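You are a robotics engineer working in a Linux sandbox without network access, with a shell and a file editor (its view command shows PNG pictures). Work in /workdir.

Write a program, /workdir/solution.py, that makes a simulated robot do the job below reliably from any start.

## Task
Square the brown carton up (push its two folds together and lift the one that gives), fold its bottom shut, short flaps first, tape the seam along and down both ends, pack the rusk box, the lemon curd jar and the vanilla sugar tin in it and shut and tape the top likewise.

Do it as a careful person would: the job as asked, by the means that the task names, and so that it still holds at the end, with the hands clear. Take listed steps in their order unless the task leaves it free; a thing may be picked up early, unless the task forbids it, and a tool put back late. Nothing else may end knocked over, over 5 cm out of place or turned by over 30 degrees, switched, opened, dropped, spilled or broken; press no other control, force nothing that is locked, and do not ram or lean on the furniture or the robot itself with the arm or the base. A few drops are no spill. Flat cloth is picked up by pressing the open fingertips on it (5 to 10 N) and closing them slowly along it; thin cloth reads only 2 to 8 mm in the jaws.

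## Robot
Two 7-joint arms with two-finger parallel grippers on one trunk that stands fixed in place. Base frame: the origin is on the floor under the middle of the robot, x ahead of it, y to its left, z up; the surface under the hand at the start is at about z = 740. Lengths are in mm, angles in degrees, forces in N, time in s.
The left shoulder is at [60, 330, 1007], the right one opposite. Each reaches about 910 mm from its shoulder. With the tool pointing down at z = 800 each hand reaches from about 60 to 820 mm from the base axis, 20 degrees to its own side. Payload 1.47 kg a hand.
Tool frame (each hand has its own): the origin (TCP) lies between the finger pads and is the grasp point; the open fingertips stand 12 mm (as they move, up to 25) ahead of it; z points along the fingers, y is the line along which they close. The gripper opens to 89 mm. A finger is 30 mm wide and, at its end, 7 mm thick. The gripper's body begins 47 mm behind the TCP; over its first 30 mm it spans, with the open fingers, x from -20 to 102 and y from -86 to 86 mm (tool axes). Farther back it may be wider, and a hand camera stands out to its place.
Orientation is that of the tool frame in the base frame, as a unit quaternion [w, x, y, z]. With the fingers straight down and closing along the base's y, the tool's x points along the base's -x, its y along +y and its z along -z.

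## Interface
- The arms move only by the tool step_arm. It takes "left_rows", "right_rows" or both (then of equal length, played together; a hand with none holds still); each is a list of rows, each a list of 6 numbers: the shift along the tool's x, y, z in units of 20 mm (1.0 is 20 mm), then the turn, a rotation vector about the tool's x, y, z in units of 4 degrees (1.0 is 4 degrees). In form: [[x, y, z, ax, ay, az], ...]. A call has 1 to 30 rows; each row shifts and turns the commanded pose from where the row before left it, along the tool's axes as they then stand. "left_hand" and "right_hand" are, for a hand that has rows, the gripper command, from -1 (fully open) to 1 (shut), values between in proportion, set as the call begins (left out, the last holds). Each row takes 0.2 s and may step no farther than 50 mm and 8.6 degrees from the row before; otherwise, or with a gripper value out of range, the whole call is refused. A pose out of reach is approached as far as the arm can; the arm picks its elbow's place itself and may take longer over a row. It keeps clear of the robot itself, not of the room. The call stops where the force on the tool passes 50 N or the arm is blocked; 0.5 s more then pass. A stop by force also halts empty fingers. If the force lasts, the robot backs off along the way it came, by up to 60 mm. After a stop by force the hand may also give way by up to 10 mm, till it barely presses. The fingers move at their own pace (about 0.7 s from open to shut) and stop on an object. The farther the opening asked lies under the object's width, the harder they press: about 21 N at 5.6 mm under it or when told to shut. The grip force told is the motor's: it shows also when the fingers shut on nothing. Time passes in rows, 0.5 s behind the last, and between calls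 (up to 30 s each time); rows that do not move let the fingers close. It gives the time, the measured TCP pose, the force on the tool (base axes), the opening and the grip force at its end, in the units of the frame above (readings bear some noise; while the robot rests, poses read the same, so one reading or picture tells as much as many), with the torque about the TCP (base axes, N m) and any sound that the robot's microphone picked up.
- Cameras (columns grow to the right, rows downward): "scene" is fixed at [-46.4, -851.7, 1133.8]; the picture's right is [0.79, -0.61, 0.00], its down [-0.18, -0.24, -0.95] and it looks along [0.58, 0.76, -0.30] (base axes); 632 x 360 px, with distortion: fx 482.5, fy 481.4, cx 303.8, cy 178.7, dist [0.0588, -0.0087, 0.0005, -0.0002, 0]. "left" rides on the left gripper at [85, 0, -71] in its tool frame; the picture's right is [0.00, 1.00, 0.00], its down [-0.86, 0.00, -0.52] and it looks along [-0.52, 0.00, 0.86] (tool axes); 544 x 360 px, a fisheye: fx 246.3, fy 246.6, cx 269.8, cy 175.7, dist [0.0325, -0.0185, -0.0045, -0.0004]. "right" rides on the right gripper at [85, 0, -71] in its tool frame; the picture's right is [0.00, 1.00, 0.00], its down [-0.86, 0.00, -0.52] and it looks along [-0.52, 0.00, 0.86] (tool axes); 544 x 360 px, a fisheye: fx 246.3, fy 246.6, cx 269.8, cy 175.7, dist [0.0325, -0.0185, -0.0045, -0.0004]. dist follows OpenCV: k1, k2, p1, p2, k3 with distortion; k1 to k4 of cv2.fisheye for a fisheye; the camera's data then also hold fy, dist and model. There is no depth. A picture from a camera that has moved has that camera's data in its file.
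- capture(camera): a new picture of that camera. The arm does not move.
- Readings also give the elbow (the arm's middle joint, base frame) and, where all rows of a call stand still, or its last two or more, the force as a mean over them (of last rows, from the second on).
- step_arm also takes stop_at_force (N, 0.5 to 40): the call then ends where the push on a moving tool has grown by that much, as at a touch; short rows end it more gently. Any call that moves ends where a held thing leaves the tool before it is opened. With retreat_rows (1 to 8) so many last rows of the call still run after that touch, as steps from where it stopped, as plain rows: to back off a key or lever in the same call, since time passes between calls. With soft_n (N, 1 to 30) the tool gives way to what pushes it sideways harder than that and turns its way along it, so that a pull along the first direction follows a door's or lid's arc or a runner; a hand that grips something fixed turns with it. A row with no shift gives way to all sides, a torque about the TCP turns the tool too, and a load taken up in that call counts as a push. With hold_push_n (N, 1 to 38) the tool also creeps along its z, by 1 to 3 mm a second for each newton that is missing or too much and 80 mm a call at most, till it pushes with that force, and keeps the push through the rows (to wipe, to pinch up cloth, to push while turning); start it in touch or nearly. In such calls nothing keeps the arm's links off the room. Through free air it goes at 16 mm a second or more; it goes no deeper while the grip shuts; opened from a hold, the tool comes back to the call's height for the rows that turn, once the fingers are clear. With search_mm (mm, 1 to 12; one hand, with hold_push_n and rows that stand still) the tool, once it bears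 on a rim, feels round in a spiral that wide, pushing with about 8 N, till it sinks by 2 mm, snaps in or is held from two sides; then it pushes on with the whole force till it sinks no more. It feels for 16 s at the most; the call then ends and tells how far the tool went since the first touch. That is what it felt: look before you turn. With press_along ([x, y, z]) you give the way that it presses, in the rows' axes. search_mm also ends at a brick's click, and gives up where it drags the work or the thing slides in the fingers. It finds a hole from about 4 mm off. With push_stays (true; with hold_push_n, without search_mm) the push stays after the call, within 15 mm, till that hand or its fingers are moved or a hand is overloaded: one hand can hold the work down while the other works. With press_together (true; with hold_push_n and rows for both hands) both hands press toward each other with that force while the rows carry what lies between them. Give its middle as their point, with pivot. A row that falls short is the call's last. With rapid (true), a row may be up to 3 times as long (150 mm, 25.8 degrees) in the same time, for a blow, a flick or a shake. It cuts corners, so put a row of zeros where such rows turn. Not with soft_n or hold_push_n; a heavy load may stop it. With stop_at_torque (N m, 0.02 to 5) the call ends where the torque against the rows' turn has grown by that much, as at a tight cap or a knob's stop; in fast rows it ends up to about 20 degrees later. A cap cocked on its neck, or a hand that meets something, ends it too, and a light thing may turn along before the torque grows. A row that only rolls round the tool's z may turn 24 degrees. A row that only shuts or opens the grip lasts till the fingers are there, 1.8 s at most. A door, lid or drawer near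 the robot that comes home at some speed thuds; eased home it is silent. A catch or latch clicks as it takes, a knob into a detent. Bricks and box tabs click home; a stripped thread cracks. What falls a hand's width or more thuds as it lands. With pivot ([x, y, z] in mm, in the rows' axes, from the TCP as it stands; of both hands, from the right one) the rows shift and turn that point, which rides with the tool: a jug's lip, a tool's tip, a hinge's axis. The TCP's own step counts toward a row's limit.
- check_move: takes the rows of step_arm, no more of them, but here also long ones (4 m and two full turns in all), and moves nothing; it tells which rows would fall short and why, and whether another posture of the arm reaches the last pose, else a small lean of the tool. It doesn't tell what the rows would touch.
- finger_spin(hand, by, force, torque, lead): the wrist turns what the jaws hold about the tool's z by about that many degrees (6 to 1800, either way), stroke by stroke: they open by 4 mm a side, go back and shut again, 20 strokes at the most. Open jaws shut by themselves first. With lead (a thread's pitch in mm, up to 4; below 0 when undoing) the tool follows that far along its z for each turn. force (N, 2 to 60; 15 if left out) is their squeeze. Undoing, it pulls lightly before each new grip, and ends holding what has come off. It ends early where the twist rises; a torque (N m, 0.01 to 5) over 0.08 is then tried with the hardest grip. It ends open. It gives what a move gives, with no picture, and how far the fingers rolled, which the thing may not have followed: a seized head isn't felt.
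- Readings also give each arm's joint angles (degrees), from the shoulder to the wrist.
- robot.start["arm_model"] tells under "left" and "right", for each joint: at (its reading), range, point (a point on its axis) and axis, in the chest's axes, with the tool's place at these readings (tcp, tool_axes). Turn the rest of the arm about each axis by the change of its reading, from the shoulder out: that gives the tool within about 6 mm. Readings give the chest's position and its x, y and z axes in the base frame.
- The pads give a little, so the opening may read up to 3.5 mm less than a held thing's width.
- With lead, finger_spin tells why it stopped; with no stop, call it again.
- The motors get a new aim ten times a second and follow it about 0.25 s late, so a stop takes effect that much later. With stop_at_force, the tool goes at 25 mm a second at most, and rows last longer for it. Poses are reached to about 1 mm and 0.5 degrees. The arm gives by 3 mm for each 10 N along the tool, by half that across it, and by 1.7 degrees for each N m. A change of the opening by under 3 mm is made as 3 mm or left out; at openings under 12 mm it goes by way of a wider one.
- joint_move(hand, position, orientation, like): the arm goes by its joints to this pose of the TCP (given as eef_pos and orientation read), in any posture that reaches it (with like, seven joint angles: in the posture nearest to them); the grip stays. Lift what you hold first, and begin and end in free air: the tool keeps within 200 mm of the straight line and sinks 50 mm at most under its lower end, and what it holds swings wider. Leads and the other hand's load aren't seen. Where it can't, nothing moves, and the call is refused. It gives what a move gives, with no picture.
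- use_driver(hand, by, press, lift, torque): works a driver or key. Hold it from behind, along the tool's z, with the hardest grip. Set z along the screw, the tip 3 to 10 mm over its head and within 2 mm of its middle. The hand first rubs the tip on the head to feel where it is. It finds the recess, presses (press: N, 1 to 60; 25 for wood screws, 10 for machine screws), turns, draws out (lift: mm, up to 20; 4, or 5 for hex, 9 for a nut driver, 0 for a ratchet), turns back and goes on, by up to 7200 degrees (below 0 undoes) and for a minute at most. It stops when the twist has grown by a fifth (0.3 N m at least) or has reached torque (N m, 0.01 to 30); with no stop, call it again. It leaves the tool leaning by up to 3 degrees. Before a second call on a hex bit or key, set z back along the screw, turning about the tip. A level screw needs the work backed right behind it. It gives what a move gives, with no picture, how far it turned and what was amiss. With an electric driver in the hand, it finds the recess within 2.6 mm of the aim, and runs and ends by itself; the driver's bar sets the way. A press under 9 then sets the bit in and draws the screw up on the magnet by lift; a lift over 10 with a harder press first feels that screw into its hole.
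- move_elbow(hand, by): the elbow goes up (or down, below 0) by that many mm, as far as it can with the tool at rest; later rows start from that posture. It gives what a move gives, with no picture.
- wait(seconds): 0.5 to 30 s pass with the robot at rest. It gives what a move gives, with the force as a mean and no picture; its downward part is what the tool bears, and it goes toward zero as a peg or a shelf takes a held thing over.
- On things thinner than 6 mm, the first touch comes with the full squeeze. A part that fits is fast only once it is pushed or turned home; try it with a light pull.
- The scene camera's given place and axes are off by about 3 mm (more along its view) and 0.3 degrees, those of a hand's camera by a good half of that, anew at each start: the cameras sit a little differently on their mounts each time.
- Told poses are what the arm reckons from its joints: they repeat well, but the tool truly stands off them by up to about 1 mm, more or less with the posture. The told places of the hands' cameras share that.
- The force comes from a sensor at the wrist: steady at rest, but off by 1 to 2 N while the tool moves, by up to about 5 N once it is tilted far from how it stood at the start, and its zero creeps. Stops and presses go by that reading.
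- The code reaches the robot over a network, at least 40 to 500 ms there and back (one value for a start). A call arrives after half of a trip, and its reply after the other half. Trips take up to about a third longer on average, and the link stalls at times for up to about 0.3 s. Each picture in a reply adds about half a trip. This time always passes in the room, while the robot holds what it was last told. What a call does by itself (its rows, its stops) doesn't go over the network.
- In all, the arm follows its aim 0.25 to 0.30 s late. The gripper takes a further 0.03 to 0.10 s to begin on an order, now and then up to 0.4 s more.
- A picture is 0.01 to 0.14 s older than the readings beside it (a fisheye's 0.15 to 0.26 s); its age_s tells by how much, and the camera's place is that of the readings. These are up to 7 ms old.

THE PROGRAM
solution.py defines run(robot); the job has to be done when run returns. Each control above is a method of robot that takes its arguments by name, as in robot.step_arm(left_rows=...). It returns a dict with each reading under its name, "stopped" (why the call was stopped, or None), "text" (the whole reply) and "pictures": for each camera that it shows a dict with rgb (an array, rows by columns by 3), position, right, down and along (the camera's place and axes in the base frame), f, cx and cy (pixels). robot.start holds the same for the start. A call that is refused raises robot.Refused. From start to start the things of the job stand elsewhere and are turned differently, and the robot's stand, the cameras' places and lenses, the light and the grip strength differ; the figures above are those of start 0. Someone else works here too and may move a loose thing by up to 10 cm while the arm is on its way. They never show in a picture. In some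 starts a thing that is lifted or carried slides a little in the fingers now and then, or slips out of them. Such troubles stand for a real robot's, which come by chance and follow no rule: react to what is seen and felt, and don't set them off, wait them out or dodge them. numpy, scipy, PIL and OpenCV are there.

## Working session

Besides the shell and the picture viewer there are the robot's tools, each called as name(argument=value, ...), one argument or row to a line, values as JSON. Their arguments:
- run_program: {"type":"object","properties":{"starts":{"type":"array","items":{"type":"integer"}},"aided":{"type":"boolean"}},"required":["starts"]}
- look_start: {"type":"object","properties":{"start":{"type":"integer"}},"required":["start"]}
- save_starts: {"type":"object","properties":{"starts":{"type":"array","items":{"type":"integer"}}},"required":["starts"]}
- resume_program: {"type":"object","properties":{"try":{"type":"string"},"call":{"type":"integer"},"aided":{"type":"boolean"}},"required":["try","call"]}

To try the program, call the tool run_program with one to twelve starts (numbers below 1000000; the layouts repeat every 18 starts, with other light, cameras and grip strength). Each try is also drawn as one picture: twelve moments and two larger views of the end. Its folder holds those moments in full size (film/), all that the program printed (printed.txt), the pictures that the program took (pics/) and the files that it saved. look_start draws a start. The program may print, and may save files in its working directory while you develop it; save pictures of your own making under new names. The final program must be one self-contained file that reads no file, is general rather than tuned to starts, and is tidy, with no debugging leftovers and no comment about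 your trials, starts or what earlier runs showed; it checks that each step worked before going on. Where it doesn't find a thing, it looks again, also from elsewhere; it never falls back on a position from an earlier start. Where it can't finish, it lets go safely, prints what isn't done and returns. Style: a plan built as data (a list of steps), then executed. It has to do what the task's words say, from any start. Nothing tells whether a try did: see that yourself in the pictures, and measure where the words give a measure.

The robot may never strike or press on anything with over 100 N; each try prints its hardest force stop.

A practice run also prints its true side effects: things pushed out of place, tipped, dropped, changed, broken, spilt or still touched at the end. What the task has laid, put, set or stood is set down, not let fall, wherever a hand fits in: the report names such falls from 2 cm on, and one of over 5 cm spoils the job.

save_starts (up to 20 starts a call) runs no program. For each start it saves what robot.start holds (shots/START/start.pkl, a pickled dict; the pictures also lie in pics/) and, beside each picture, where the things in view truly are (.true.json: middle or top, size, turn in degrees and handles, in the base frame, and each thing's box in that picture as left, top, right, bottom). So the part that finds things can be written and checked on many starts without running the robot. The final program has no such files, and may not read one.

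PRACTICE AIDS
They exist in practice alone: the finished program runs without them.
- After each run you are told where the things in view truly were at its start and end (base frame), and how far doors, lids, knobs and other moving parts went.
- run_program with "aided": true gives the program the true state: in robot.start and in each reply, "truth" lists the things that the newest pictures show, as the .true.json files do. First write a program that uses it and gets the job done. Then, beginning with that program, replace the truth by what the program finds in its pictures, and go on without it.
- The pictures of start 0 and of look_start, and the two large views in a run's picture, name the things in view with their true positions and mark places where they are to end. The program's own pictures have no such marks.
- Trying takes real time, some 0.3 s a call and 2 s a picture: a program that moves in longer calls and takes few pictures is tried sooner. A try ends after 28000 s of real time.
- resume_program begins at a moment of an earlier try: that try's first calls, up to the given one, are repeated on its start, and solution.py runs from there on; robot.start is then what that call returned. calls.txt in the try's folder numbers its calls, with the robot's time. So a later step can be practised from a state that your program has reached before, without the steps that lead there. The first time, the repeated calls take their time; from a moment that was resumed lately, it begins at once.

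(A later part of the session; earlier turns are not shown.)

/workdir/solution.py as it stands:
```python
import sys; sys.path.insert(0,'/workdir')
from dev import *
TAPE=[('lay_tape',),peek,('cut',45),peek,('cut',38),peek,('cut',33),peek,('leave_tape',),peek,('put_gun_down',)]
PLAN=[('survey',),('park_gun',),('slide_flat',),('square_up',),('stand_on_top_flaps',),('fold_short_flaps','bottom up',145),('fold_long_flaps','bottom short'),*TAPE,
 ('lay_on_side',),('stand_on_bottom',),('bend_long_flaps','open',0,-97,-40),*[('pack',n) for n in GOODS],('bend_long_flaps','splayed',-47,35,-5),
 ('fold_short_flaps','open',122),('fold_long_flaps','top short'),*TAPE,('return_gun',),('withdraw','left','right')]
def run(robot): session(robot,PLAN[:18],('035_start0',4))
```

```bash
cd /workdir; ls; wc -l src/*.py dev.py dry.py clear.py solution.py; cat src/a_base.py src/b_rig.py
```

```text
__pycache__
build.sh
cam.py
clear.py
core.py
dev.py
devrig.py
dry.py
job.py
kin.py
lay.py
montage.py
pics
runs
shots
solution.py
src
start0
tmp
viz.py
  140 src/a_base.py
  165 src/b_rig.py
    6 src/c_eyes.py
  416 src/d_job.py
  108 dev.py
   86 dry.py
   24 clear.py
    7 solution.py
  952 total
"""Squares up a flat carton, shuts and tapes its bottom, packs it, shuts and tapes its top.

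Lengths are in mm, angles in degrees, poses are 4 x 4 matrices in the base frame.
A carton frame has x (called u) along the seam to the robot's right, y (v) away from the robot, z up.
The gun frame lies in the roller's middle, x out of the nose, y to the tape roll, z out of the open side.
"""
import itertools
import re

import cv2
import numpy as np
from scipy import ndimage, optimize
from scipy.spatial.transform import Rotation

X, Y, Z = np.eye(3)
HANDS = ('left', 'right')
SIDE = {'left': -1, 'right': 1}
SHOULDER = {'left': np.array([60., 330., 1007.]), 'right': np.array([60., -330., 1007.])}
WRIST = np.array([0., 0., -270.])
TABLE = 740.

HALF_U, HALF_V, CARD = 110., 75., 3.3
END, FACE = HALF_U + CARD, HALF_V + CARD
SHORT_HINGE, LONG_HINGE, FLAP = 45., 50., 76.
ON_FLAPS, ON_BOTTOM = LONG_HINGE + FLAP, LONG_HINGE + CARD

ROLLER, GUN_LEVEL, HANDLE_WIDTH = 12., TABLE + 29.5, 22.
HANDLE = np.array([-196., 33., 0.])
HUB = np.array([-106., 58.5, 0.])
FIRST_LEG, LAST_LEG = 60., 70.

BOARD = TABLE + 10
GOODS = {'rusk box': (115., 52., 40.), 'lemon curd jar': (52., 52., 45.), 'vanilla sugar tin': (56., 56., 40.)}


class Trouble(Exception):
    """A step did not come out as it should."""


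def require(condition, complaint):
    if not condition:
        raise Trouble(complaint)


# ---------------------------------------------------------------- poses

inv = np.linalg.inv


def sin(degrees):
    return np.sin(np.radians(degrees))


def cos(degrees):
    return np.cos(np.radians(degrees))


def unit(v):
    return np.asarray(v, float) / np.linalg.norm(v)


def wrap(degrees, period=360.):
    return (degrees + period / 2) % period - period / 2


def bearing(v):
    return float(np.degrees(np.arctan2(v[1], v[0])))


def toward(degrees):
    return np.array([cos(degrees), sin(degrees), 0.])


def shift(*d):
    T = np.eye(4)
    T[:3, 3] = d if len(d) == 3 else d[0]
    return T


def turn(axis, degrees):
    T = np.eye(4)
    T[:3, :3] = Rotation.from_rotvec(unit(axis) * np.radians(degrees)).as_matrix()
    return T


def frame(x, y, z, yaw):
    return shift(x, y, z) @ turn(Z, yaw)


def yaw_of(T):
    return bearing(T[:3, 0])


def at(T, *p):
    return np.asarray(p if len(p) == 3 else p[0], float) @ T[:3, :3].T + T[:3, 3]


def pose(p, z, x):
    z = unit(z)
    x = unit(x - z * (x @ z))
    T = shift(p)
    T[:3, :3] = np.column_stack([x, np.cross(z, x), z])
    return T


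def downward(p, heading, lean=0., lean_to=0.):
    """A tool that points down, its x at the given heading, its body leaning to the bearing lean_to."""
    return shift(p) @ turn(toward(lean_to + 90), lean) @ pose(np.zeros(3), -Z, toward(heading))


def gap(A, B):
    angle = np.degrees(Rotation.from_matrix(A[:3, :3].T @ B[:3, :3]).magnitude())
    return np.linalg.norm(B[:3, 3] - A[:3, 3]), angle


def between(A, B, s):
    T = shift(A[:3, 3] + s * (B[:3, 3] - A[:3, 3]))
    step = Rotation.from_matrix(A[:3, :3].T @ B[:3, :3]).as_rotvec()
    T[:3, :3] = A[:3, :3] @ Rotation.from_rotvec(s * step).as_matrix()
    return T


def raised(T, by):
    return shift(0, 0, by) @ T


def steps(a, b, size):
    """Values from just after a to b, no farther apart than size."""
    return np.linspace(a, b, int(np.ceil(abs(b - a) / size)) + 1)[1:]


def tip_length(width):
    return float(np.interp(width, [0, 20, 45, 67, 80, 89], [24.6, 25, 23.7, 20, 16, 12.4]))


def touching(T, point, where):
    """T moved so that the given point of the tool lies at where."""
    return shift(np.asarray(where, float) - at(T, point)) @ T


# ---------------------------------------------------------------- the robot

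HAND_BALLS = np.array([[0, 0, 0, 30], [0, 45, -45, 40], [0, -45, -45, 40], [5, 0, -90, 55], [-45, 0, -100, 28],
                       [90, 0, -82, 28], [0, 0, -150, 52], [0, 0, -210, 52], [0, 0, -275, 70]], float)


def strain(hand, T):
    """How far a pose lies beyond what the arm reaches with ease; below zero within that."""
    reach = at(T, WRIST) - SHOULDER[hand]
    twist = abs(wrap(yaw_of(T) - bearing(reach)))
    return max(np.linalg.norm(reach) - 690, 270 - np.linalg.norm(reach), 3 * (twist - 148))


class Rig:
    """Moves the hands along poses and keeps track of what they were last told."""

    def __init__(self, robot):
        self.robot = robot
        self.reading = robot.start
        self.aim = {hand: self.tool(hand) for hand in HANDS}

    def tool(self, hand):
        w, x, y, z = self.reading[hand + '_orientation']
        T = shift(self.reading[hand + '_eef_pos'])
        T[:3, :3] = Rotation.from_quat([x, y, z, w]).as_matrix()
        return T

    def force(self, hand):
        return np.array(self.reading[hand + '_force'])

    def torque(self, hand):
        return np.array(self.reading[hand + '_ft_torque'])

    def width(self, hand):
        return self.reading[hand + '_width']

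    def joints(self, hand):
        return np.array(self.reading[hand + '_joint angles'])

    def picture(self, camera):
        return self.robot.capture(camera=camera)['pictures'][camera]

    def call(self, **arguments):
        self.reading = self.robot.step_arm(**arguments)

    @staticmethod
    def rows(start, path):
        rows = []
        for T in path:
            step, start = inv(start) @ T, T
            spin = Rotation.from_matrix(step[:3, :3]).as_rotvec(degrees=True)
            rows.append([float(n) for n in (*(step[:3, 3] / 20), *(spin / 4))])
        return rows

    def play(self, paths, grips, **options):
        """Runs the paths, a pose a row. Tells whether they ended early at a touch."""
        count, done, restarts = len(next(iter(paths.values()))), 0, 0
        while done < count:
            arguments = dict(options)
            for hand, path in paths.items():
                part = path[done:done + 30]
                arguments[hand + '_rows'] = self.rows(self.aim[hand], part)
                self.aim[hand] = part[-1]
                if hand in grips:
                    arguments[hand + '_hand'] = float(np.clip(1 - grips[hand] / 44.4, -1, 1))
            self.call(**arguments)
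            why = self.reading['stopped']
            if why:
                self.aim = {hand: self.tool(hand) for hand in HANDS}
                if 'left the tool' in why and restarts < 8:
                    restarts += 1
                    done = self.rejoin(paths, done, why)
                    continue
                if 'stop_at_force' in options and 'left the tool' not in why:
                    return True
                raise Trouble(why)
            for hand in paths:
                way, angle = gap(self.aim[hand], self.tool(hand))
                if (way > 5 + 0.8 * np.linalg.norm(self.force(hand))
                        or angle > 3 + 3 * np.linalg.norm(self.torque(hand))):
                    self.aim[hand] = self.tool(hand)
                    raise Trouble(f'the {hand} hand fell short by {way:.0f} mm and {angle:.0f} degrees')
            done += 30
        return False

    def rejoin(self, paths, done, why):
        """The row to go on from after a call ended because the fingers came free of something."""
        count = len(next(iter(paths.values())))
        told = re.search(r'row (\d+)', why)
        row = min(done + (int(told.group(1)) if told else 30), count - 1)

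        def distance(k):
            return sum(way + 3 * angle for way, angle in (gap(self.aim[h], paths[h][k]) for h in paths))
        return min(range(max(done, row - 4), row + 1), key=distance)

    def paths(self, goals, speed, swing):
        """Rows that take the hands through their poses in step, by at most speed mm and swing degrees each."""
        ways = {hand: [self.aim[hand]] + (goal if isinstance(goal, list) else [goal]) for hand, goal in goals.items()}
        longest = max(len(way) for way in ways.values())
        paths = {hand: [] for hand in ways}
        for way in ways.values():
            way += [way[-1]] * (longest - len(way))
        for k in range(longest - 1):
            gaps = [gap(way[k], way[k + 1]) for way in ways.values()]
            count = max(1, int(np.ceil(max(max(d / speed, a / swing) for d, a in gaps) - 1e-6)))
            for hand, way in ways.items():
                paths[hand] += [between(way[k], way[k + 1], (i + 1) / count) for i in range(count)]
        return paths

    def move(self, left=None, right=None, speed=35., swing=7., rest=0, grips=None, **options):
        """Moves each hand to a pose or through a list of poses, and lets it stand for rest rows."""
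        paths = self.paths({hand: goal for hand, goal in zip(HANDS, (left, right)) if goal is not None}, speed, swing)
        return self.play({hand: path + path[-1:] * rest for hand, path in paths.items()}, grips or {}, **options)

    def grip(self, **widths):
        self.move(**{hand: self.aim[hand] for hand in widths}, grips=widths)

    def settle(self, *hands):
        """Takes hands that touch nothing as being where they were told to be."""
        for hand in hands:
            self.aim[hand] = self.tool(hand)

    def route(self, hand, goal, height, detour):
        """Poses that lead up, across at the given height and to the goal, sparing the wrist's last joint.

        The hand does its turning that far out to its own side."""
        def split(T):
            axis = np.cross(-Z, T[:3, 2])
            tilt = axis / (np.linalg.norm(axis) + 1e-9) * np.arccos(np.clip(-T[2, 2], -1, 1))
            heading = bearing(Rotation.from_rotvec(-tilt).apply(T[:3, 0]))
            outward = bearing(at(T, 0, 0, -200) - SHOULDER[hand])
            return tilt, outward, wrap(heading - outward)

        start = self.aim[hand]
        (tilt0, out0, twist0), (tilt1, out1, twist1) = split(start), split(goal)
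        read = -SIDE[hand] * self.joints(hand)[6]
        twist0 = read + wrap(twist0 - read)
        p0, p1 = (np.array([*T[:2, 3], max(T[2, 3], height)]) for T in (start, goal))
        poses = [shift(p0 - start[:3, 3]) @ start]
        for s in np.linspace(0, 1, 7)[0 if detour else 1:]:
            heading = out0 + twist0 + s * (wrap(out1 - out0) + twist1 - twist0)
            T = downward(p0 + s * (p1 - p0) - SIDE[hand] * detour * Y, heading)
            T[:3, :3] = Rotation.from_rotvec(tilt0 + s * (tilt1 - tilt0)).as_matrix() @ T[:3, :3]
            poses.append(T)
        return poses + [shift(p1 - goal[:3, 3]) @ goal] * bool(detour) + [goal]

    def room(self, paths):
        """The least distance between the two hands along the paths."""
        count = len(next(iter(paths.values())))
        left, right = (np.array([at(T, HAND_BALLS[:, :3]) for T in paths.get(hand, [self.aim[hand]] * count)])
                       for hand in HANDS)
        return (np.linalg.norm(left[:, :, None] - right[:, None], axis=-1) - HAND_BALLS[:, 3] - HAND_BALLS[:, 3:]).min()

    def travel(self, height, left=None, right=None, grips=None, speed=45.):
        """Takes the hands through free air, each round the other."""
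        goals = {hand: goal for hand, goal in zip(HANDS, (left, right)) if goal is not None}
        wanted = min(15, self.room({hand: [self.aim[hand], goal] for hand, goal in goals.items()}) - 8)
        for detour in (0, 60, 120, 180):
            paths = self.paths({hand: self.route(hand, goal, height, detour) for hand, goal in goals.items()}, speed, 8.4)
            if self.room(paths) > wanted:
                self.play(paths, grips or {})
                return self.settle(*goals)
        raise Trouble("the hands are in each other's way")
```

```bash
cd /workdir; sed -n 1,330p src/d_job.py
```

```text
# ---------------------------------------------------------------- the job

WORK_YAW = -97.
SHUT_TIP = np.array([[a * x, b * y, z] for x, y, z in ((15, 6, 24.6), (8, 12.5, 17))
                     for a in (1, -1) for b in (1, -1)])
CARRY_GRIP = pose(HANDLE, [sin(47), 0, -cos(47)], X)
DRAG_GRIP = pose(HANDLE, -Z, X)
SET_ROWS = 10

# where each good stands in the carton: u, v, the height of the floor, the tool's heading and its lean to that side
PLACES = {'rusk box': (0, 4, -LONG_HINGE, 90, -13), 'lemon curd jar': (71, -11, -SHORT_HINGE, 147, 17),
          'vanilla sugar tin': (-71, -11, -SHORT_HINGE, 33, 17)}


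def on_flap(tool, hinge, outward, angle, radius, off=0., inside=False):
    """The shut fingertips, turned like tool, on a flap that is folded in by angle; in the carton's frame."""
    along = Z * cos(angle) - outward * sin(angle)
    normal = (outward * cos(angle) + Z * sin(angle)) * (-1 if inside else 1)
    tip = np.array([0, 0, tip_length(0)])
    depth = -(((SHUT_TIP - tip) @ tool[:3, :3].T) @ normal).min()
    return touching(tool, tip, hinge + radius * along + normal * (depth + off + (0 if inside else CARD)))


class Job:
    def __init__(self, robot):
        self.rig = Rig(robot)
        self.eyes = Eyes(self.rig)
        self.flat = self.box = self.gun = self.gun_home = self.spot = self.in_hand = None
        self.goods = {}

    # ---- looking round

    def survey(self):
        self.flat = self.eyes.flat_carton()
        self.gun_home = self.gun = self.eyes.gun()
        self.goods = {name: self.eyes.good(name) for name in GOODS}
        x = float(np.clip(self.flat[0, 3] - 80, 425, 440))
        self.spot = np.array([x, self.clear_of_goods(x, WORK_YAW, END + 112, -170.)])
        self.withdraw('left')

    def clear_of_goods(self, x, yaw, distance, most):
        """The y, at most the given one, of a carton's middle that has all goods that far off its left."""
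        u = toward(yaw)
        return min([most] + [(T[:2, 3] @ u[:2] + distance - x * u[0]) / u[1] for T in self.goods.values()])

    def withdraw(self, *hands, height=1030.):
        self.rig.travel(height, **{hand: downward([400, 360 if hand == 'left' else -520, height], 0) for hand in hands})

    def find_box(self, state):
        rig = self.rig
        left = rig.aim['left']
        beside = at(inv(self.box), left[:3, 3])[0] + 260
        if beside > 0 and state != 'shut':
            rig.move(left=shift(-beside * self.box[:3, 0] + max(0, 920 - left[2, 3]) * Z) @ left)
        self.box = self.eyes.box(self.box, state)
        return self.box

    def feel(self, hand, place, direction, offset, wanted, free):
        """The offset along direction, a way in the carton's frame, at which the hand at place bears with that force."""
        direction = self.box[:3, :3] @ direction
        for _ in range(12):
            self.rig.move(**{hand: shift(offset * direction) @ place}, speed=3, rest=2)
            felt = -(self.rig.force(hand) - free) @ direction
            if abs(felt - wanted) < 1.2:
                return offset
            offset += float(np.clip((wanted - felt) * 0.6, -3, 3))
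        raise Trouble(f'the {hand} hand does not find the carton')

    # ---- the tape gun

    def drag_gun(self, *way):
        rig = self.rig
        self.gun = self.eyes.gun(self.gun)
        grip = self.gun @ DRAG_GRIP
        rig.travel(900, right=raised(grip, 60), grips={'right': 50})
        rig.move(right=grip, speed=15)
        rig.grip(right=0)
        require(abs(rig.width('right') - HANDLE_WIDTH) < 4, 'the fingers missed the handle of the tape gun')
        rig.move(right=[raised(T @ DRAG_GRIP, 1) for T in way], speed=15, swing=3)
        self.gun = way[-1]
        rig.grip(right=45)
        rig.move(right=raised(rig.aim['right'], 60))

    def parking(self):
        hub = at(self.gun_home, HUB)
        return frame(735, hub[1] - 25, GUN_LEVEL, 5) @ shift(-HUB)

    def park_gun(self):
        self.drag_gun(shift(10, -20, 0) @ self.gun, self.parking())

    def return_gun(self):
        self.drag_gun(shift(10, -20, 0) @ self.gun_home, self.gun_home)

    def pick_gun(self):
        rig = self.rig
        self.gun = self.eyes.gun(self.gun)
        grip = self.gun @ CARRY_GRIP
        rig.travel(880, right=raised(grip, 14), grips={'right': 44})
        rig.move(right=raised(grip, -9), speed=2, stop_at_force=4)
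        rig.grip(right=0)
        require(abs(rig.width('right') - HANDLE_WIDTH) < 4, 'the fingers missed the handle of the tape gun')
        self.in_hand = inv(self.gun) @ rig.tool('right')
        rig.move(right=raised(self.gun, 35) @ self.in_hand, speed=8)

    def put_gun_down(self):
        rig = self.rig
        self.gun = self.parking()
        rig.move(right=self.gun_swing()[::-1] + [raised(self.gun, 25) @ self.in_hand], speed=22, swing=5)
        rig.move(right=raised(self.gun, -1) @ self.in_hand, speed=5, rest=1)
        rig.grip(right=44)
        rig.move(right=raised(rig.aim['right'], 70))
        self.in_hand = None

    def gun_swing(self):
        """The way of the hand from above the lying gun to beside the carton, its wrist going straight."""
        first, last = raised(self.gun, 130) @ self.in_hand, self.roller(200, 40, 10, 20)
        return [between(first @ shift(WRIST), last @ shift(WRIST), s) @ shift(-WRIST) for s in np.linspace(0, 1, 7)]

    # ---- squaring up

    def slide_flat(self):
        rig = self.rig
        goal = frame(450, self.clear_of_goods(450, -90, HALF_U + 150, min(-130., self.flat[1, 3] - 15)), TABLE, -90)

        def hands(carton, height):
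            return {hand: carton @ touching(downward(np.zeros(3), 90, lean, 180), [0, 0, tip_length(0)], [u, 0, height])
                    for hand, u, lean in (('left', -60, 20), ('right', 205, 0))}
        for _ in range(3):
            self.flat = self.eyes.flat_carton(self.flat)
            way, angle = gap(self.flat, goal)
            if way < 18 and angle < 6:
                return
            rig.travel(880, **hands(self.flat, 30), grips={'left': 0, 'right': 0})
            rig.move(**hands(self.flat, 2), speed=6, rest=1)
            aside = shift(0, -25, 0)
            stations = [hands(T, 2) for T in (aside @ self.flat, aside @ goal, goal)]
            rig.move(**{hand: [s[hand] for s in stations] for hand in HANDS}, speed=10, swing=2)
            rig.move(**hands(goal, 60), speed=15)
            rig.move(left=shift(0, 130, 100) @ rig.aim['left'])
            self.flat = goal
        raise Trouble('the flat carton does not slide to where there is room')

    def square_up(self):
        rig, C = self.rig, self.flat
        tip = tip_length(60)

        def stop(u, lean):
            return C @ shift(u, 0, 1 + 30 * sin(lean) + max(0, lean - 6) / 2) @ turn(Y, -lean) @ pose([-15, 0, tip], -Z, -X)

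        def lifter(u, z, overhang):
            return C @ shift(u, 0, z) @ turn(Y, -overhang) @ pose([15, 0, tip - 10], -Z, -X)

        def presser(u, z, lean):
            return C @ shift(u, 0, z) @ turn(Y, lean) @ pose([0, 0, tip], -Z, -X)

        def fold(angle):
            return HALF_U + 2 * HALF_V * cos(angle) + CARD * sin(angle), CARD + 2 + 2 * HALF_V * sin(angle)

        def backing(angle, push=0.):
            return stop(-HALF_U + push - CARD * sin(angle), np.interp(angle, [50, 82], [6, 18]))

        def opening(angle):
            share = np.interp(angle, [9, 16, 30], [1, 0.55, 0.12])
            u, z = fold(angle)
            return backing(angle, 20 * share), lifter(u - 12 * share, z, np.interp(angle, [10, 40], [12, 0]))

        def overfolding(angle, off=0.):
            push = np.interp(angle, [32, 60, 72, 82, 100, 130], [4, 1.5, 2, 6, 6, 3]) - off
            lean = np.interp(angle, [30, 62, 82, 100], [60, 50, 15, 0])
            way = np.interp(angle, [60, 82], [angle / 2, 90])
            return presser(HALF_U + 1.5 + 2 * HALF_V * cos(angle) - push * cos(way),
                           CARD + 2.5 + 2 * HALF_V * sin(angle) - push * sin(way), lean)

        def both(pairs, **how):
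            rig.move([pair[0] for pair in pairs], [pair[1] for pair in pairs], **how)

        rig.travel(860, stop(-118, 6), lifter(268, 11, 12), grips={'left': 60, 'right': 60}, speed=30)
        rig.move(stop(-HALF_U + 20, 6), lifter(260 - 12, 11, 12), speed=2, rest=1)
        both([opening(a) for a in steps(2, 16, 1.8)], speed=2)
        both([opening(a) for a in steps(16, 30, 3.5)], speed=8, rest=2)
        require(np.linalg.norm(rig.force('right')) < 15, 'the carton did not open')
        both([opening(a) for a in steps(30, 82, 6)], speed=10, rest=SET_ROWS)
        both([(backing(a, 2.5), lifter(*fold(a), 0)) for a in steps(82, 12, 5)], speed=10)
        rig.move(right=[lifter(285, 45, 0), overfolding(14, 25)])
        both([(backing(14, 2.5), overfolding(14))], speed=6)
        both([(backing(a, 2.5), overfolding(a)) for a in steps(14, 84, 4)], speed=8, rest=2)
        require(rig.force('right')[2] > 3, 'the fingers lost the fold of the carton')
        rig.move(left=[stop(-122, 18), raised(stop(-135, 18), 60), raised(stop(-260, 18), 200)], speed=25)
        rig.move(right=[overfolding(a) for a in steps(84, 132, 4)], speed=9)
        for peak in range(136, 152, 3):
            rig.move(right=overfolding(peak), speed=4, rest=2)
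            if rig.force('right')[2] > 9:
                break
        rig.move(right=[overfolding(a) for a in (*[peak] * SET_ROWS, *steps(peak, 92, 4))], speed=9)
        rig.move(right=raised(rig.aim['right'], 20), speed=3)
        self.box = C @ shift(0, 0, FACE)

    # ---- turning the carton over

    def roll(self, state, goal, contact, **stance):
        """Takes the carton between both hands and sets it down at goal, rolled a quarter turn away from the robot."""
        rig = self.rig
        start = self.find_box(state)
        corners = box_corners(state)

        def hands(carton, off):
            poses = {}
            for hand, side in SIDE.items():
                slope, wrist = stance[hand]
                T = pose(np.zeros(3), [-side * cos(slope), 0, -sin(slope)], -Z)
                T = touching(T, [-15, 0, tip_length(45)], [side * (END + off), 0, 0])
                poses[hand] = carton @ shift(0, *contact) @ turn(X, wrist) @ T
            return poses

        def squeeze(carton):
            return (rig.force('right') - rig.force('left')) @ carton[:3, 0] / 2

        def rolled(s):
            T = between(start, goal @ turn(X, -90), s)
            return raised(T, TABLE + 10 - at(T, corners)[:, 2].min())

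        rig.travel(start[2, 3] + corners[:, 2].max() + 60, **hands(start, 50), grips={'left': 45, 'right': 45})
        rig.move(**hands(start, 18), speed=12, rest=2)
        free, off = squeeze(start), -4.
        for _ in range(5):
            rig.move(**hands(start, off), speed=3, rest=2)
            missing = 8 - (squeeze(start) - free)
            if abs(missing) < 1.2:
                break
            off -= float(np.clip(missing * 0.7, -3, 3))
        require(abs(missing) < 3, 'the carton is not between the hands')
        path = [hands(rolled(s), off) for s in np.linspace(0, 1, 16)]
        rig.move(**{hand: [p[hand] for p in path] for hand in HANDS}, speed=16, swing=6, rest=2)
        held = squeeze(goal) - free > 3
        end = goal @ turn(X, -90)
        rig.move(**hands(raised(end, -0.5), off), speed=4, rest=1)
        rig.move(**hands(end, 50), speed=10)
        self.box = goal
        require(held, 'the carton slipped from between the hands')

    def stand_on_top_flaps(self):
        self.roll('tube', frame(*self.spot, TABLE + ON_FLAPS, WORK_YAW), (0, 38), left=(38, 52), right=(32, 45))

    def lay_on_side(self):
        self.roll('taped bottom up', frame(470, self.spot[1] - 10, TABLE + FACE, -85), (-38, 0), left=(38, 40), right=(32, 20))

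    def stand_on_bottom(self):
        self.roll('taped on side', frame(*self.spot, TABLE + ON_BOTTOM, WORK_YAW), (-24, 38), left=(55, 52), right=(38, 50))

    # ---- flaps

    def fold_short_flaps(self, state, peak):
        rig = self.rig
        F = self.find_box(state)

        def tips(angles, off=0.):
            return {hand: [F @ on_flap(downward(np.zeros(3), 90 - 90 * side, np.interp(a, [110, 150], [15, 6]), 90 - 90 * side),
                                       np.array([side * HALF_U, 0, SHORT_HINGE]), side * X, a,
                                       np.interp(a, [110, 165], [52, 42]), off) for a in angles]
                    for hand, side in SIDE.items()}
        start = tips([0], 14)
        rig.travel(F[2, 3] + ON_FLAPS + 45, start['left'][0], start['right'][0], grips={'left': 0, 'right': 0})
        rig.move(**tips([0, *steps(0, peak, 8), *[peak] * SET_ROWS, *steps(peak, 55, 10)]), speed=9)
        rig.move(**{hand: shift(F[:3, :3] @ [side * 45, 0, 80]) @ rig.aim[hand] for hand, side in SIDE.items()}, speed=20)

    def fold_long_flaps(self, state):
        rig = self.rig
        F = self.find_box(state)
        clear = F[2, 3] + ON_FLAPS + 45

        def fork(height):
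            T = downward(np.zeros(3), 90, 12, 90)
            return F @ touching(T, [15, 0, tip_length(89)], [0, 48, SHORT_HINGE + height])

        def near(angle, bite=0.):
            T = downward(np.zeros(3), -90, np.interp(angle, [0, 55], [12, 25]), -90)
            hinge = np.array([-45, -HALF_V, LONG_HINGE])
            if angle > 65:
                return F @ on_flap(T, hinge, -Y, angle, np.interp(angle, [65, 90], [74, 55]))
            along, outer = Z * cos(angle) + Y * sin(angle), Z * sin(angle) - Y * cos(angle)
            bite *= np.interp(angle, [35, 62], [1, 0])
            return F @ touching(T, [0, 0, tip_length(0)], hinge + (FLAP - bite) * along + CARD * outer)

        def far(angle, off=0.):
            T = downward(np.zeros(3), 90, np.interp(angle, [0, 70], [12, 25]), 90)
            return F @ on_flap(T, np.array([45, HALF_V, LONG_HINGE]), Y, angle, np.interp(angle, [40, 90], [60, 55]), off)

        rig.travel(clear, near(0, -20), fork(50), grips={'left': 0, 'right': 89})
        free = rig.force('left')
        rig.move(near(0, -3), fork(-5), speed=6, rest=1)
        bite = self.feel('left', near(0), -Z, 2., 6, free)
        rig.move(left=[near(a, bite) for a in steps(0, 90, 5)] + [self.holder(-45, -42, -5)], speed=7, rest=2)
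        require((rig.force('left') - free)[2] > 5, 'the first long flap did not go down')
        rig.move(right=fork(40), speed=10)
        rig.travel(clear, right=far(0, 25), grips={'right': 0})
        rig.move(right=[far(a) for a in (0, *steps(0, 90, 8))] + [far(90, -3)], speed=9)
        rig.move(left=[self.holder(-45, -38, 0), self.holder(-45, -7, 0), self.holder(-45, -7, -6)], speed=6, rest=1)
        rig.move(right=shift(F[:3, :3] @ [30, 30, 70]) @ rig.aim['right'], speed=12)

    def holder(self, u, v, height, lean=25.):
        """The left hand with its fingertips' lower edge that high above the shut flaps."""
        T = downward(np.zeros(3), -90, lean, -90)
        return self.box @ touching(T, [15, 0, tip_length(0)], [u, v, ON_BOTTOM + height])

    def bend_long_flaps(self, state, first, peak, last):
        """Pushes both long flaps at once from the first angle to the peak, and lets them spring back to the last."""
        rig = self.rig
        F = self.find_box(state)

        def tip(side, angle, off):
            T, hinge = downward(np.zeros(3), 0, 15, 90 * side), np.array([0, side * HALF_V, LONG_HINGE])
            if peak < first:
                return on_flap(T, hinge, side * Y, angle, 62, off, inside=True)
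            edge = hinge + FLAP * (Z * cos(angle) - side * Y * sin(angle)) + side * (CARD + off) * Y
            return touching(T, [0, 12.5 * side, tip_length(0) - 16], edge)

        def tips(angles, off=0.):
            return {hand: [F @ tip(side, a, off) for a in angles] for hand, side in SIDE.items()}
        start = tips([first], 9 if peak < first else 22)
        rig.travel(F[2, 3] + ON_FLAPS + 45, start['left'][0], start['right'][0], grips={'left': 0, 'right': 0})
        rig.move(**tips([first, *steps(first, peak, 8), *[peak] * SET_ROWS, *steps(peak, last, 10)]), speed=9)
        rig.move(**{hand: raised(rig.aim[hand], 70) for hand in HANDS}, speed=20)

    # ---- taping

    def roller(self, u, height, tilt, v=0.):
        """The hand that holds the roller at u and that high above the shut flaps, the handle tilted ahead.

        Beside the seam the gun leans back over it, which keeps the wrist in reach."""
        gun = pose(np.zeros(3), Y, -Z * cos(tilt) - X * sin(tilt))
```

```bash
cd /workdir; sed -n 330,800p src/d_job.py
```

```text
        gun = pose(np.zeros(3), Y, -Z * cos(tilt) - X * sin(tilt))
        return self.box @ shift(u, v, ON_BOTTOM + height) @ turn(X, v / 5) @ gun @ self.in_hand

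    def lay_tape(self):
        rig = self.rig
        self.find_box('shut')
        self.pick_gun()
        rig.move(left=[self.holder(-45, -7, 0), self.holder(30, -7, 0), self.holder(30, -7, -6)], speed=8)
        wall, top = END + ROLLER, ROLLER
        rig.move(right=self.gun_swing() + [self.roller(150, 30, 10, 65), self.roller(-50, 30, 10, 65),
                                           self.roller(-wall - 30, 20, 12, 20)], speed=24, swing=5)
        rig.move(left=self.holder(30, -7, -6), right=self.roller(-wall - 14, -FIRST_LEG, 8), speed=12, rest=2)
        rig.settle('right')
        free = rig.force('right')

        start = -wall + self.feel('right', self.roller(-wall, -FIRST_LEG, 8), X, -2., 4.5, free)
        rig.move(right=[self.roller(start, -2, 8), self.roller(start + 2, 4, 9), self.roller(start + 6, 7, 10),
                        self.roller(start + 25, 7, 10)], speed=4)
        level = top - self.feel('right', self.roller(start + 25, top, 10), -Z, 5., 8, free)
        rig.move(left=[self.holder(30, -7, 2), self.holder(-20, -68, 2, 32), self.holder(-20, -68, -7, 32)], speed=10)
        rig.move(right=[self.roller(20, level, 25), self.roller(END - 10, level - 2, 52)], speed=7, swing=3)
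        finish = wall - 5
        rig.move(right=[self.roller(END - 3, level - 2, 52), self.roller(finish - 3, 3, 52), self.roller(finish, -4, 52),
                        self.roller(finish, -12, 52)], speed=3)
        finish = wall - self.feel('right', self.roller(wall, -12, 52), -X, 5., 4.5, free)
        rig.move(right=self.roller(finish, -LAST_LEG, 52), speed=4, rest=2)
        self.finish = finish

    def cut(self, tilt):
        self.rig.move(right=self.roller(self.finish, -LAST_LEG, tilt), swing=2, rest=2)

    def leave_tape(self):
        rig = self.rig
        wall = END + ROLLER
        rig.move(right=[self.roller(wall + 40, -LAST_LEG, 36), self.roller(wall + 60, 0, 20)], speed=8, swing=4, rest=2)
        rig.move(left=[self.holder(-20, -68, 10, 32), self.holder(-150, -66, 110)], speed=20)

    # ---- packing

    def pack(self, name):
        rig = self.rig
        F = self.find_box('splayed')
        u, v, floor, heading, lean = PLACES[name]
        length, width, height = GOODS[name]
        place = F @ frame(u, v, floor, heading)
        grip = downward([4 if length > width else 0, 0, 28], 0, lean, 0) @ shift(0, 0, -16)

        def choose(hand):
            good = self.goods[name]
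            others = [T for other, T in self.goods.items() if other != name and T[2, 3] == BOARD]
            yaws = yaw_of(good) + np.arange(0, 360, 180 if length > width else 15)

            def cost(T):
                fingers = at(T, [[0, 44, 0], [0, -44, 0]])
                room = min([50] + [np.linalg.norm(p - other[:3, 3]) for p in fingers for other in others])
                return (max(-40, strain(hand, T @ grip), strain(hand, raised(T @ grip, 150)), strain(hand, raised(place @ grip, 150)))
                        + 2 * (50 - room) + max(0, at(T, 130, 0, 0)[0] - 600) / 3 + gap(T, place)[1] / 30)
            return min(((cost(T), hand, T) for T in (frame(*good[:3, 3], yaw) for yaw in yaws)), key=lambda option: option[0])

        _, hand, T = min(map(choose, HANDS), key=lambda option: option[0])
        clear = F[2, 3] + ON_FLAPS + 70
        self.withdraw('right' if hand == 'left' else 'left')
        for _ in range(4):
            rig.travel(clear, **{hand: raised(T @ grip, 75)}, grips={hand: width + 20})
            self.goods[name] = self.eyes.good(name, self.goods[name], hand)
            aimed, T = T, choose(hand)[2]
            clear = BOARD + 110
            if gap(aimed, T)[0] < 10:
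                break
        rig.travel(clear, **{hand: raised(T @ grip, 35)})
        rig.move(**{hand: T @ grip}, speed=8)
        rig.grip(**{hand: width - 6})
        require(abs(rig.width(hand) - width) < 5, f'the fingers missed the {name}')
        rig.travel(F[2, 3] + ON_FLAPS + 65, **{hand: raised(place @ grip, 150)}, speed=25)
        rig.move(**{hand: raised(place @ grip, 12)}, speed=12)
        rig.move(**{hand: raised(place @ grip, -8)}, speed=2, stop_at_force=3)
        rig.grip(**{hand: width + 6})
        rig.move(**{hand: raised(rig.aim[hand], 160)}, speed=15)
        self.goods[name] = place


def box_corners(state):
    low, high = {'tube': (-ON_FLAPS, ON_FLAPS), 'taped bottom up': (-ON_FLAPS, ON_BOTTOM),
                 'taped on side': (-ON_FLAPS, ON_BOTTOM)}[state]
    lying = state != 'taped bottom up'
    return np.array([[u, h, w] if lying else [u, w, h]
                     for u in (-END, END) for w in (-FACE, FACE) for h in (low, high)])
```

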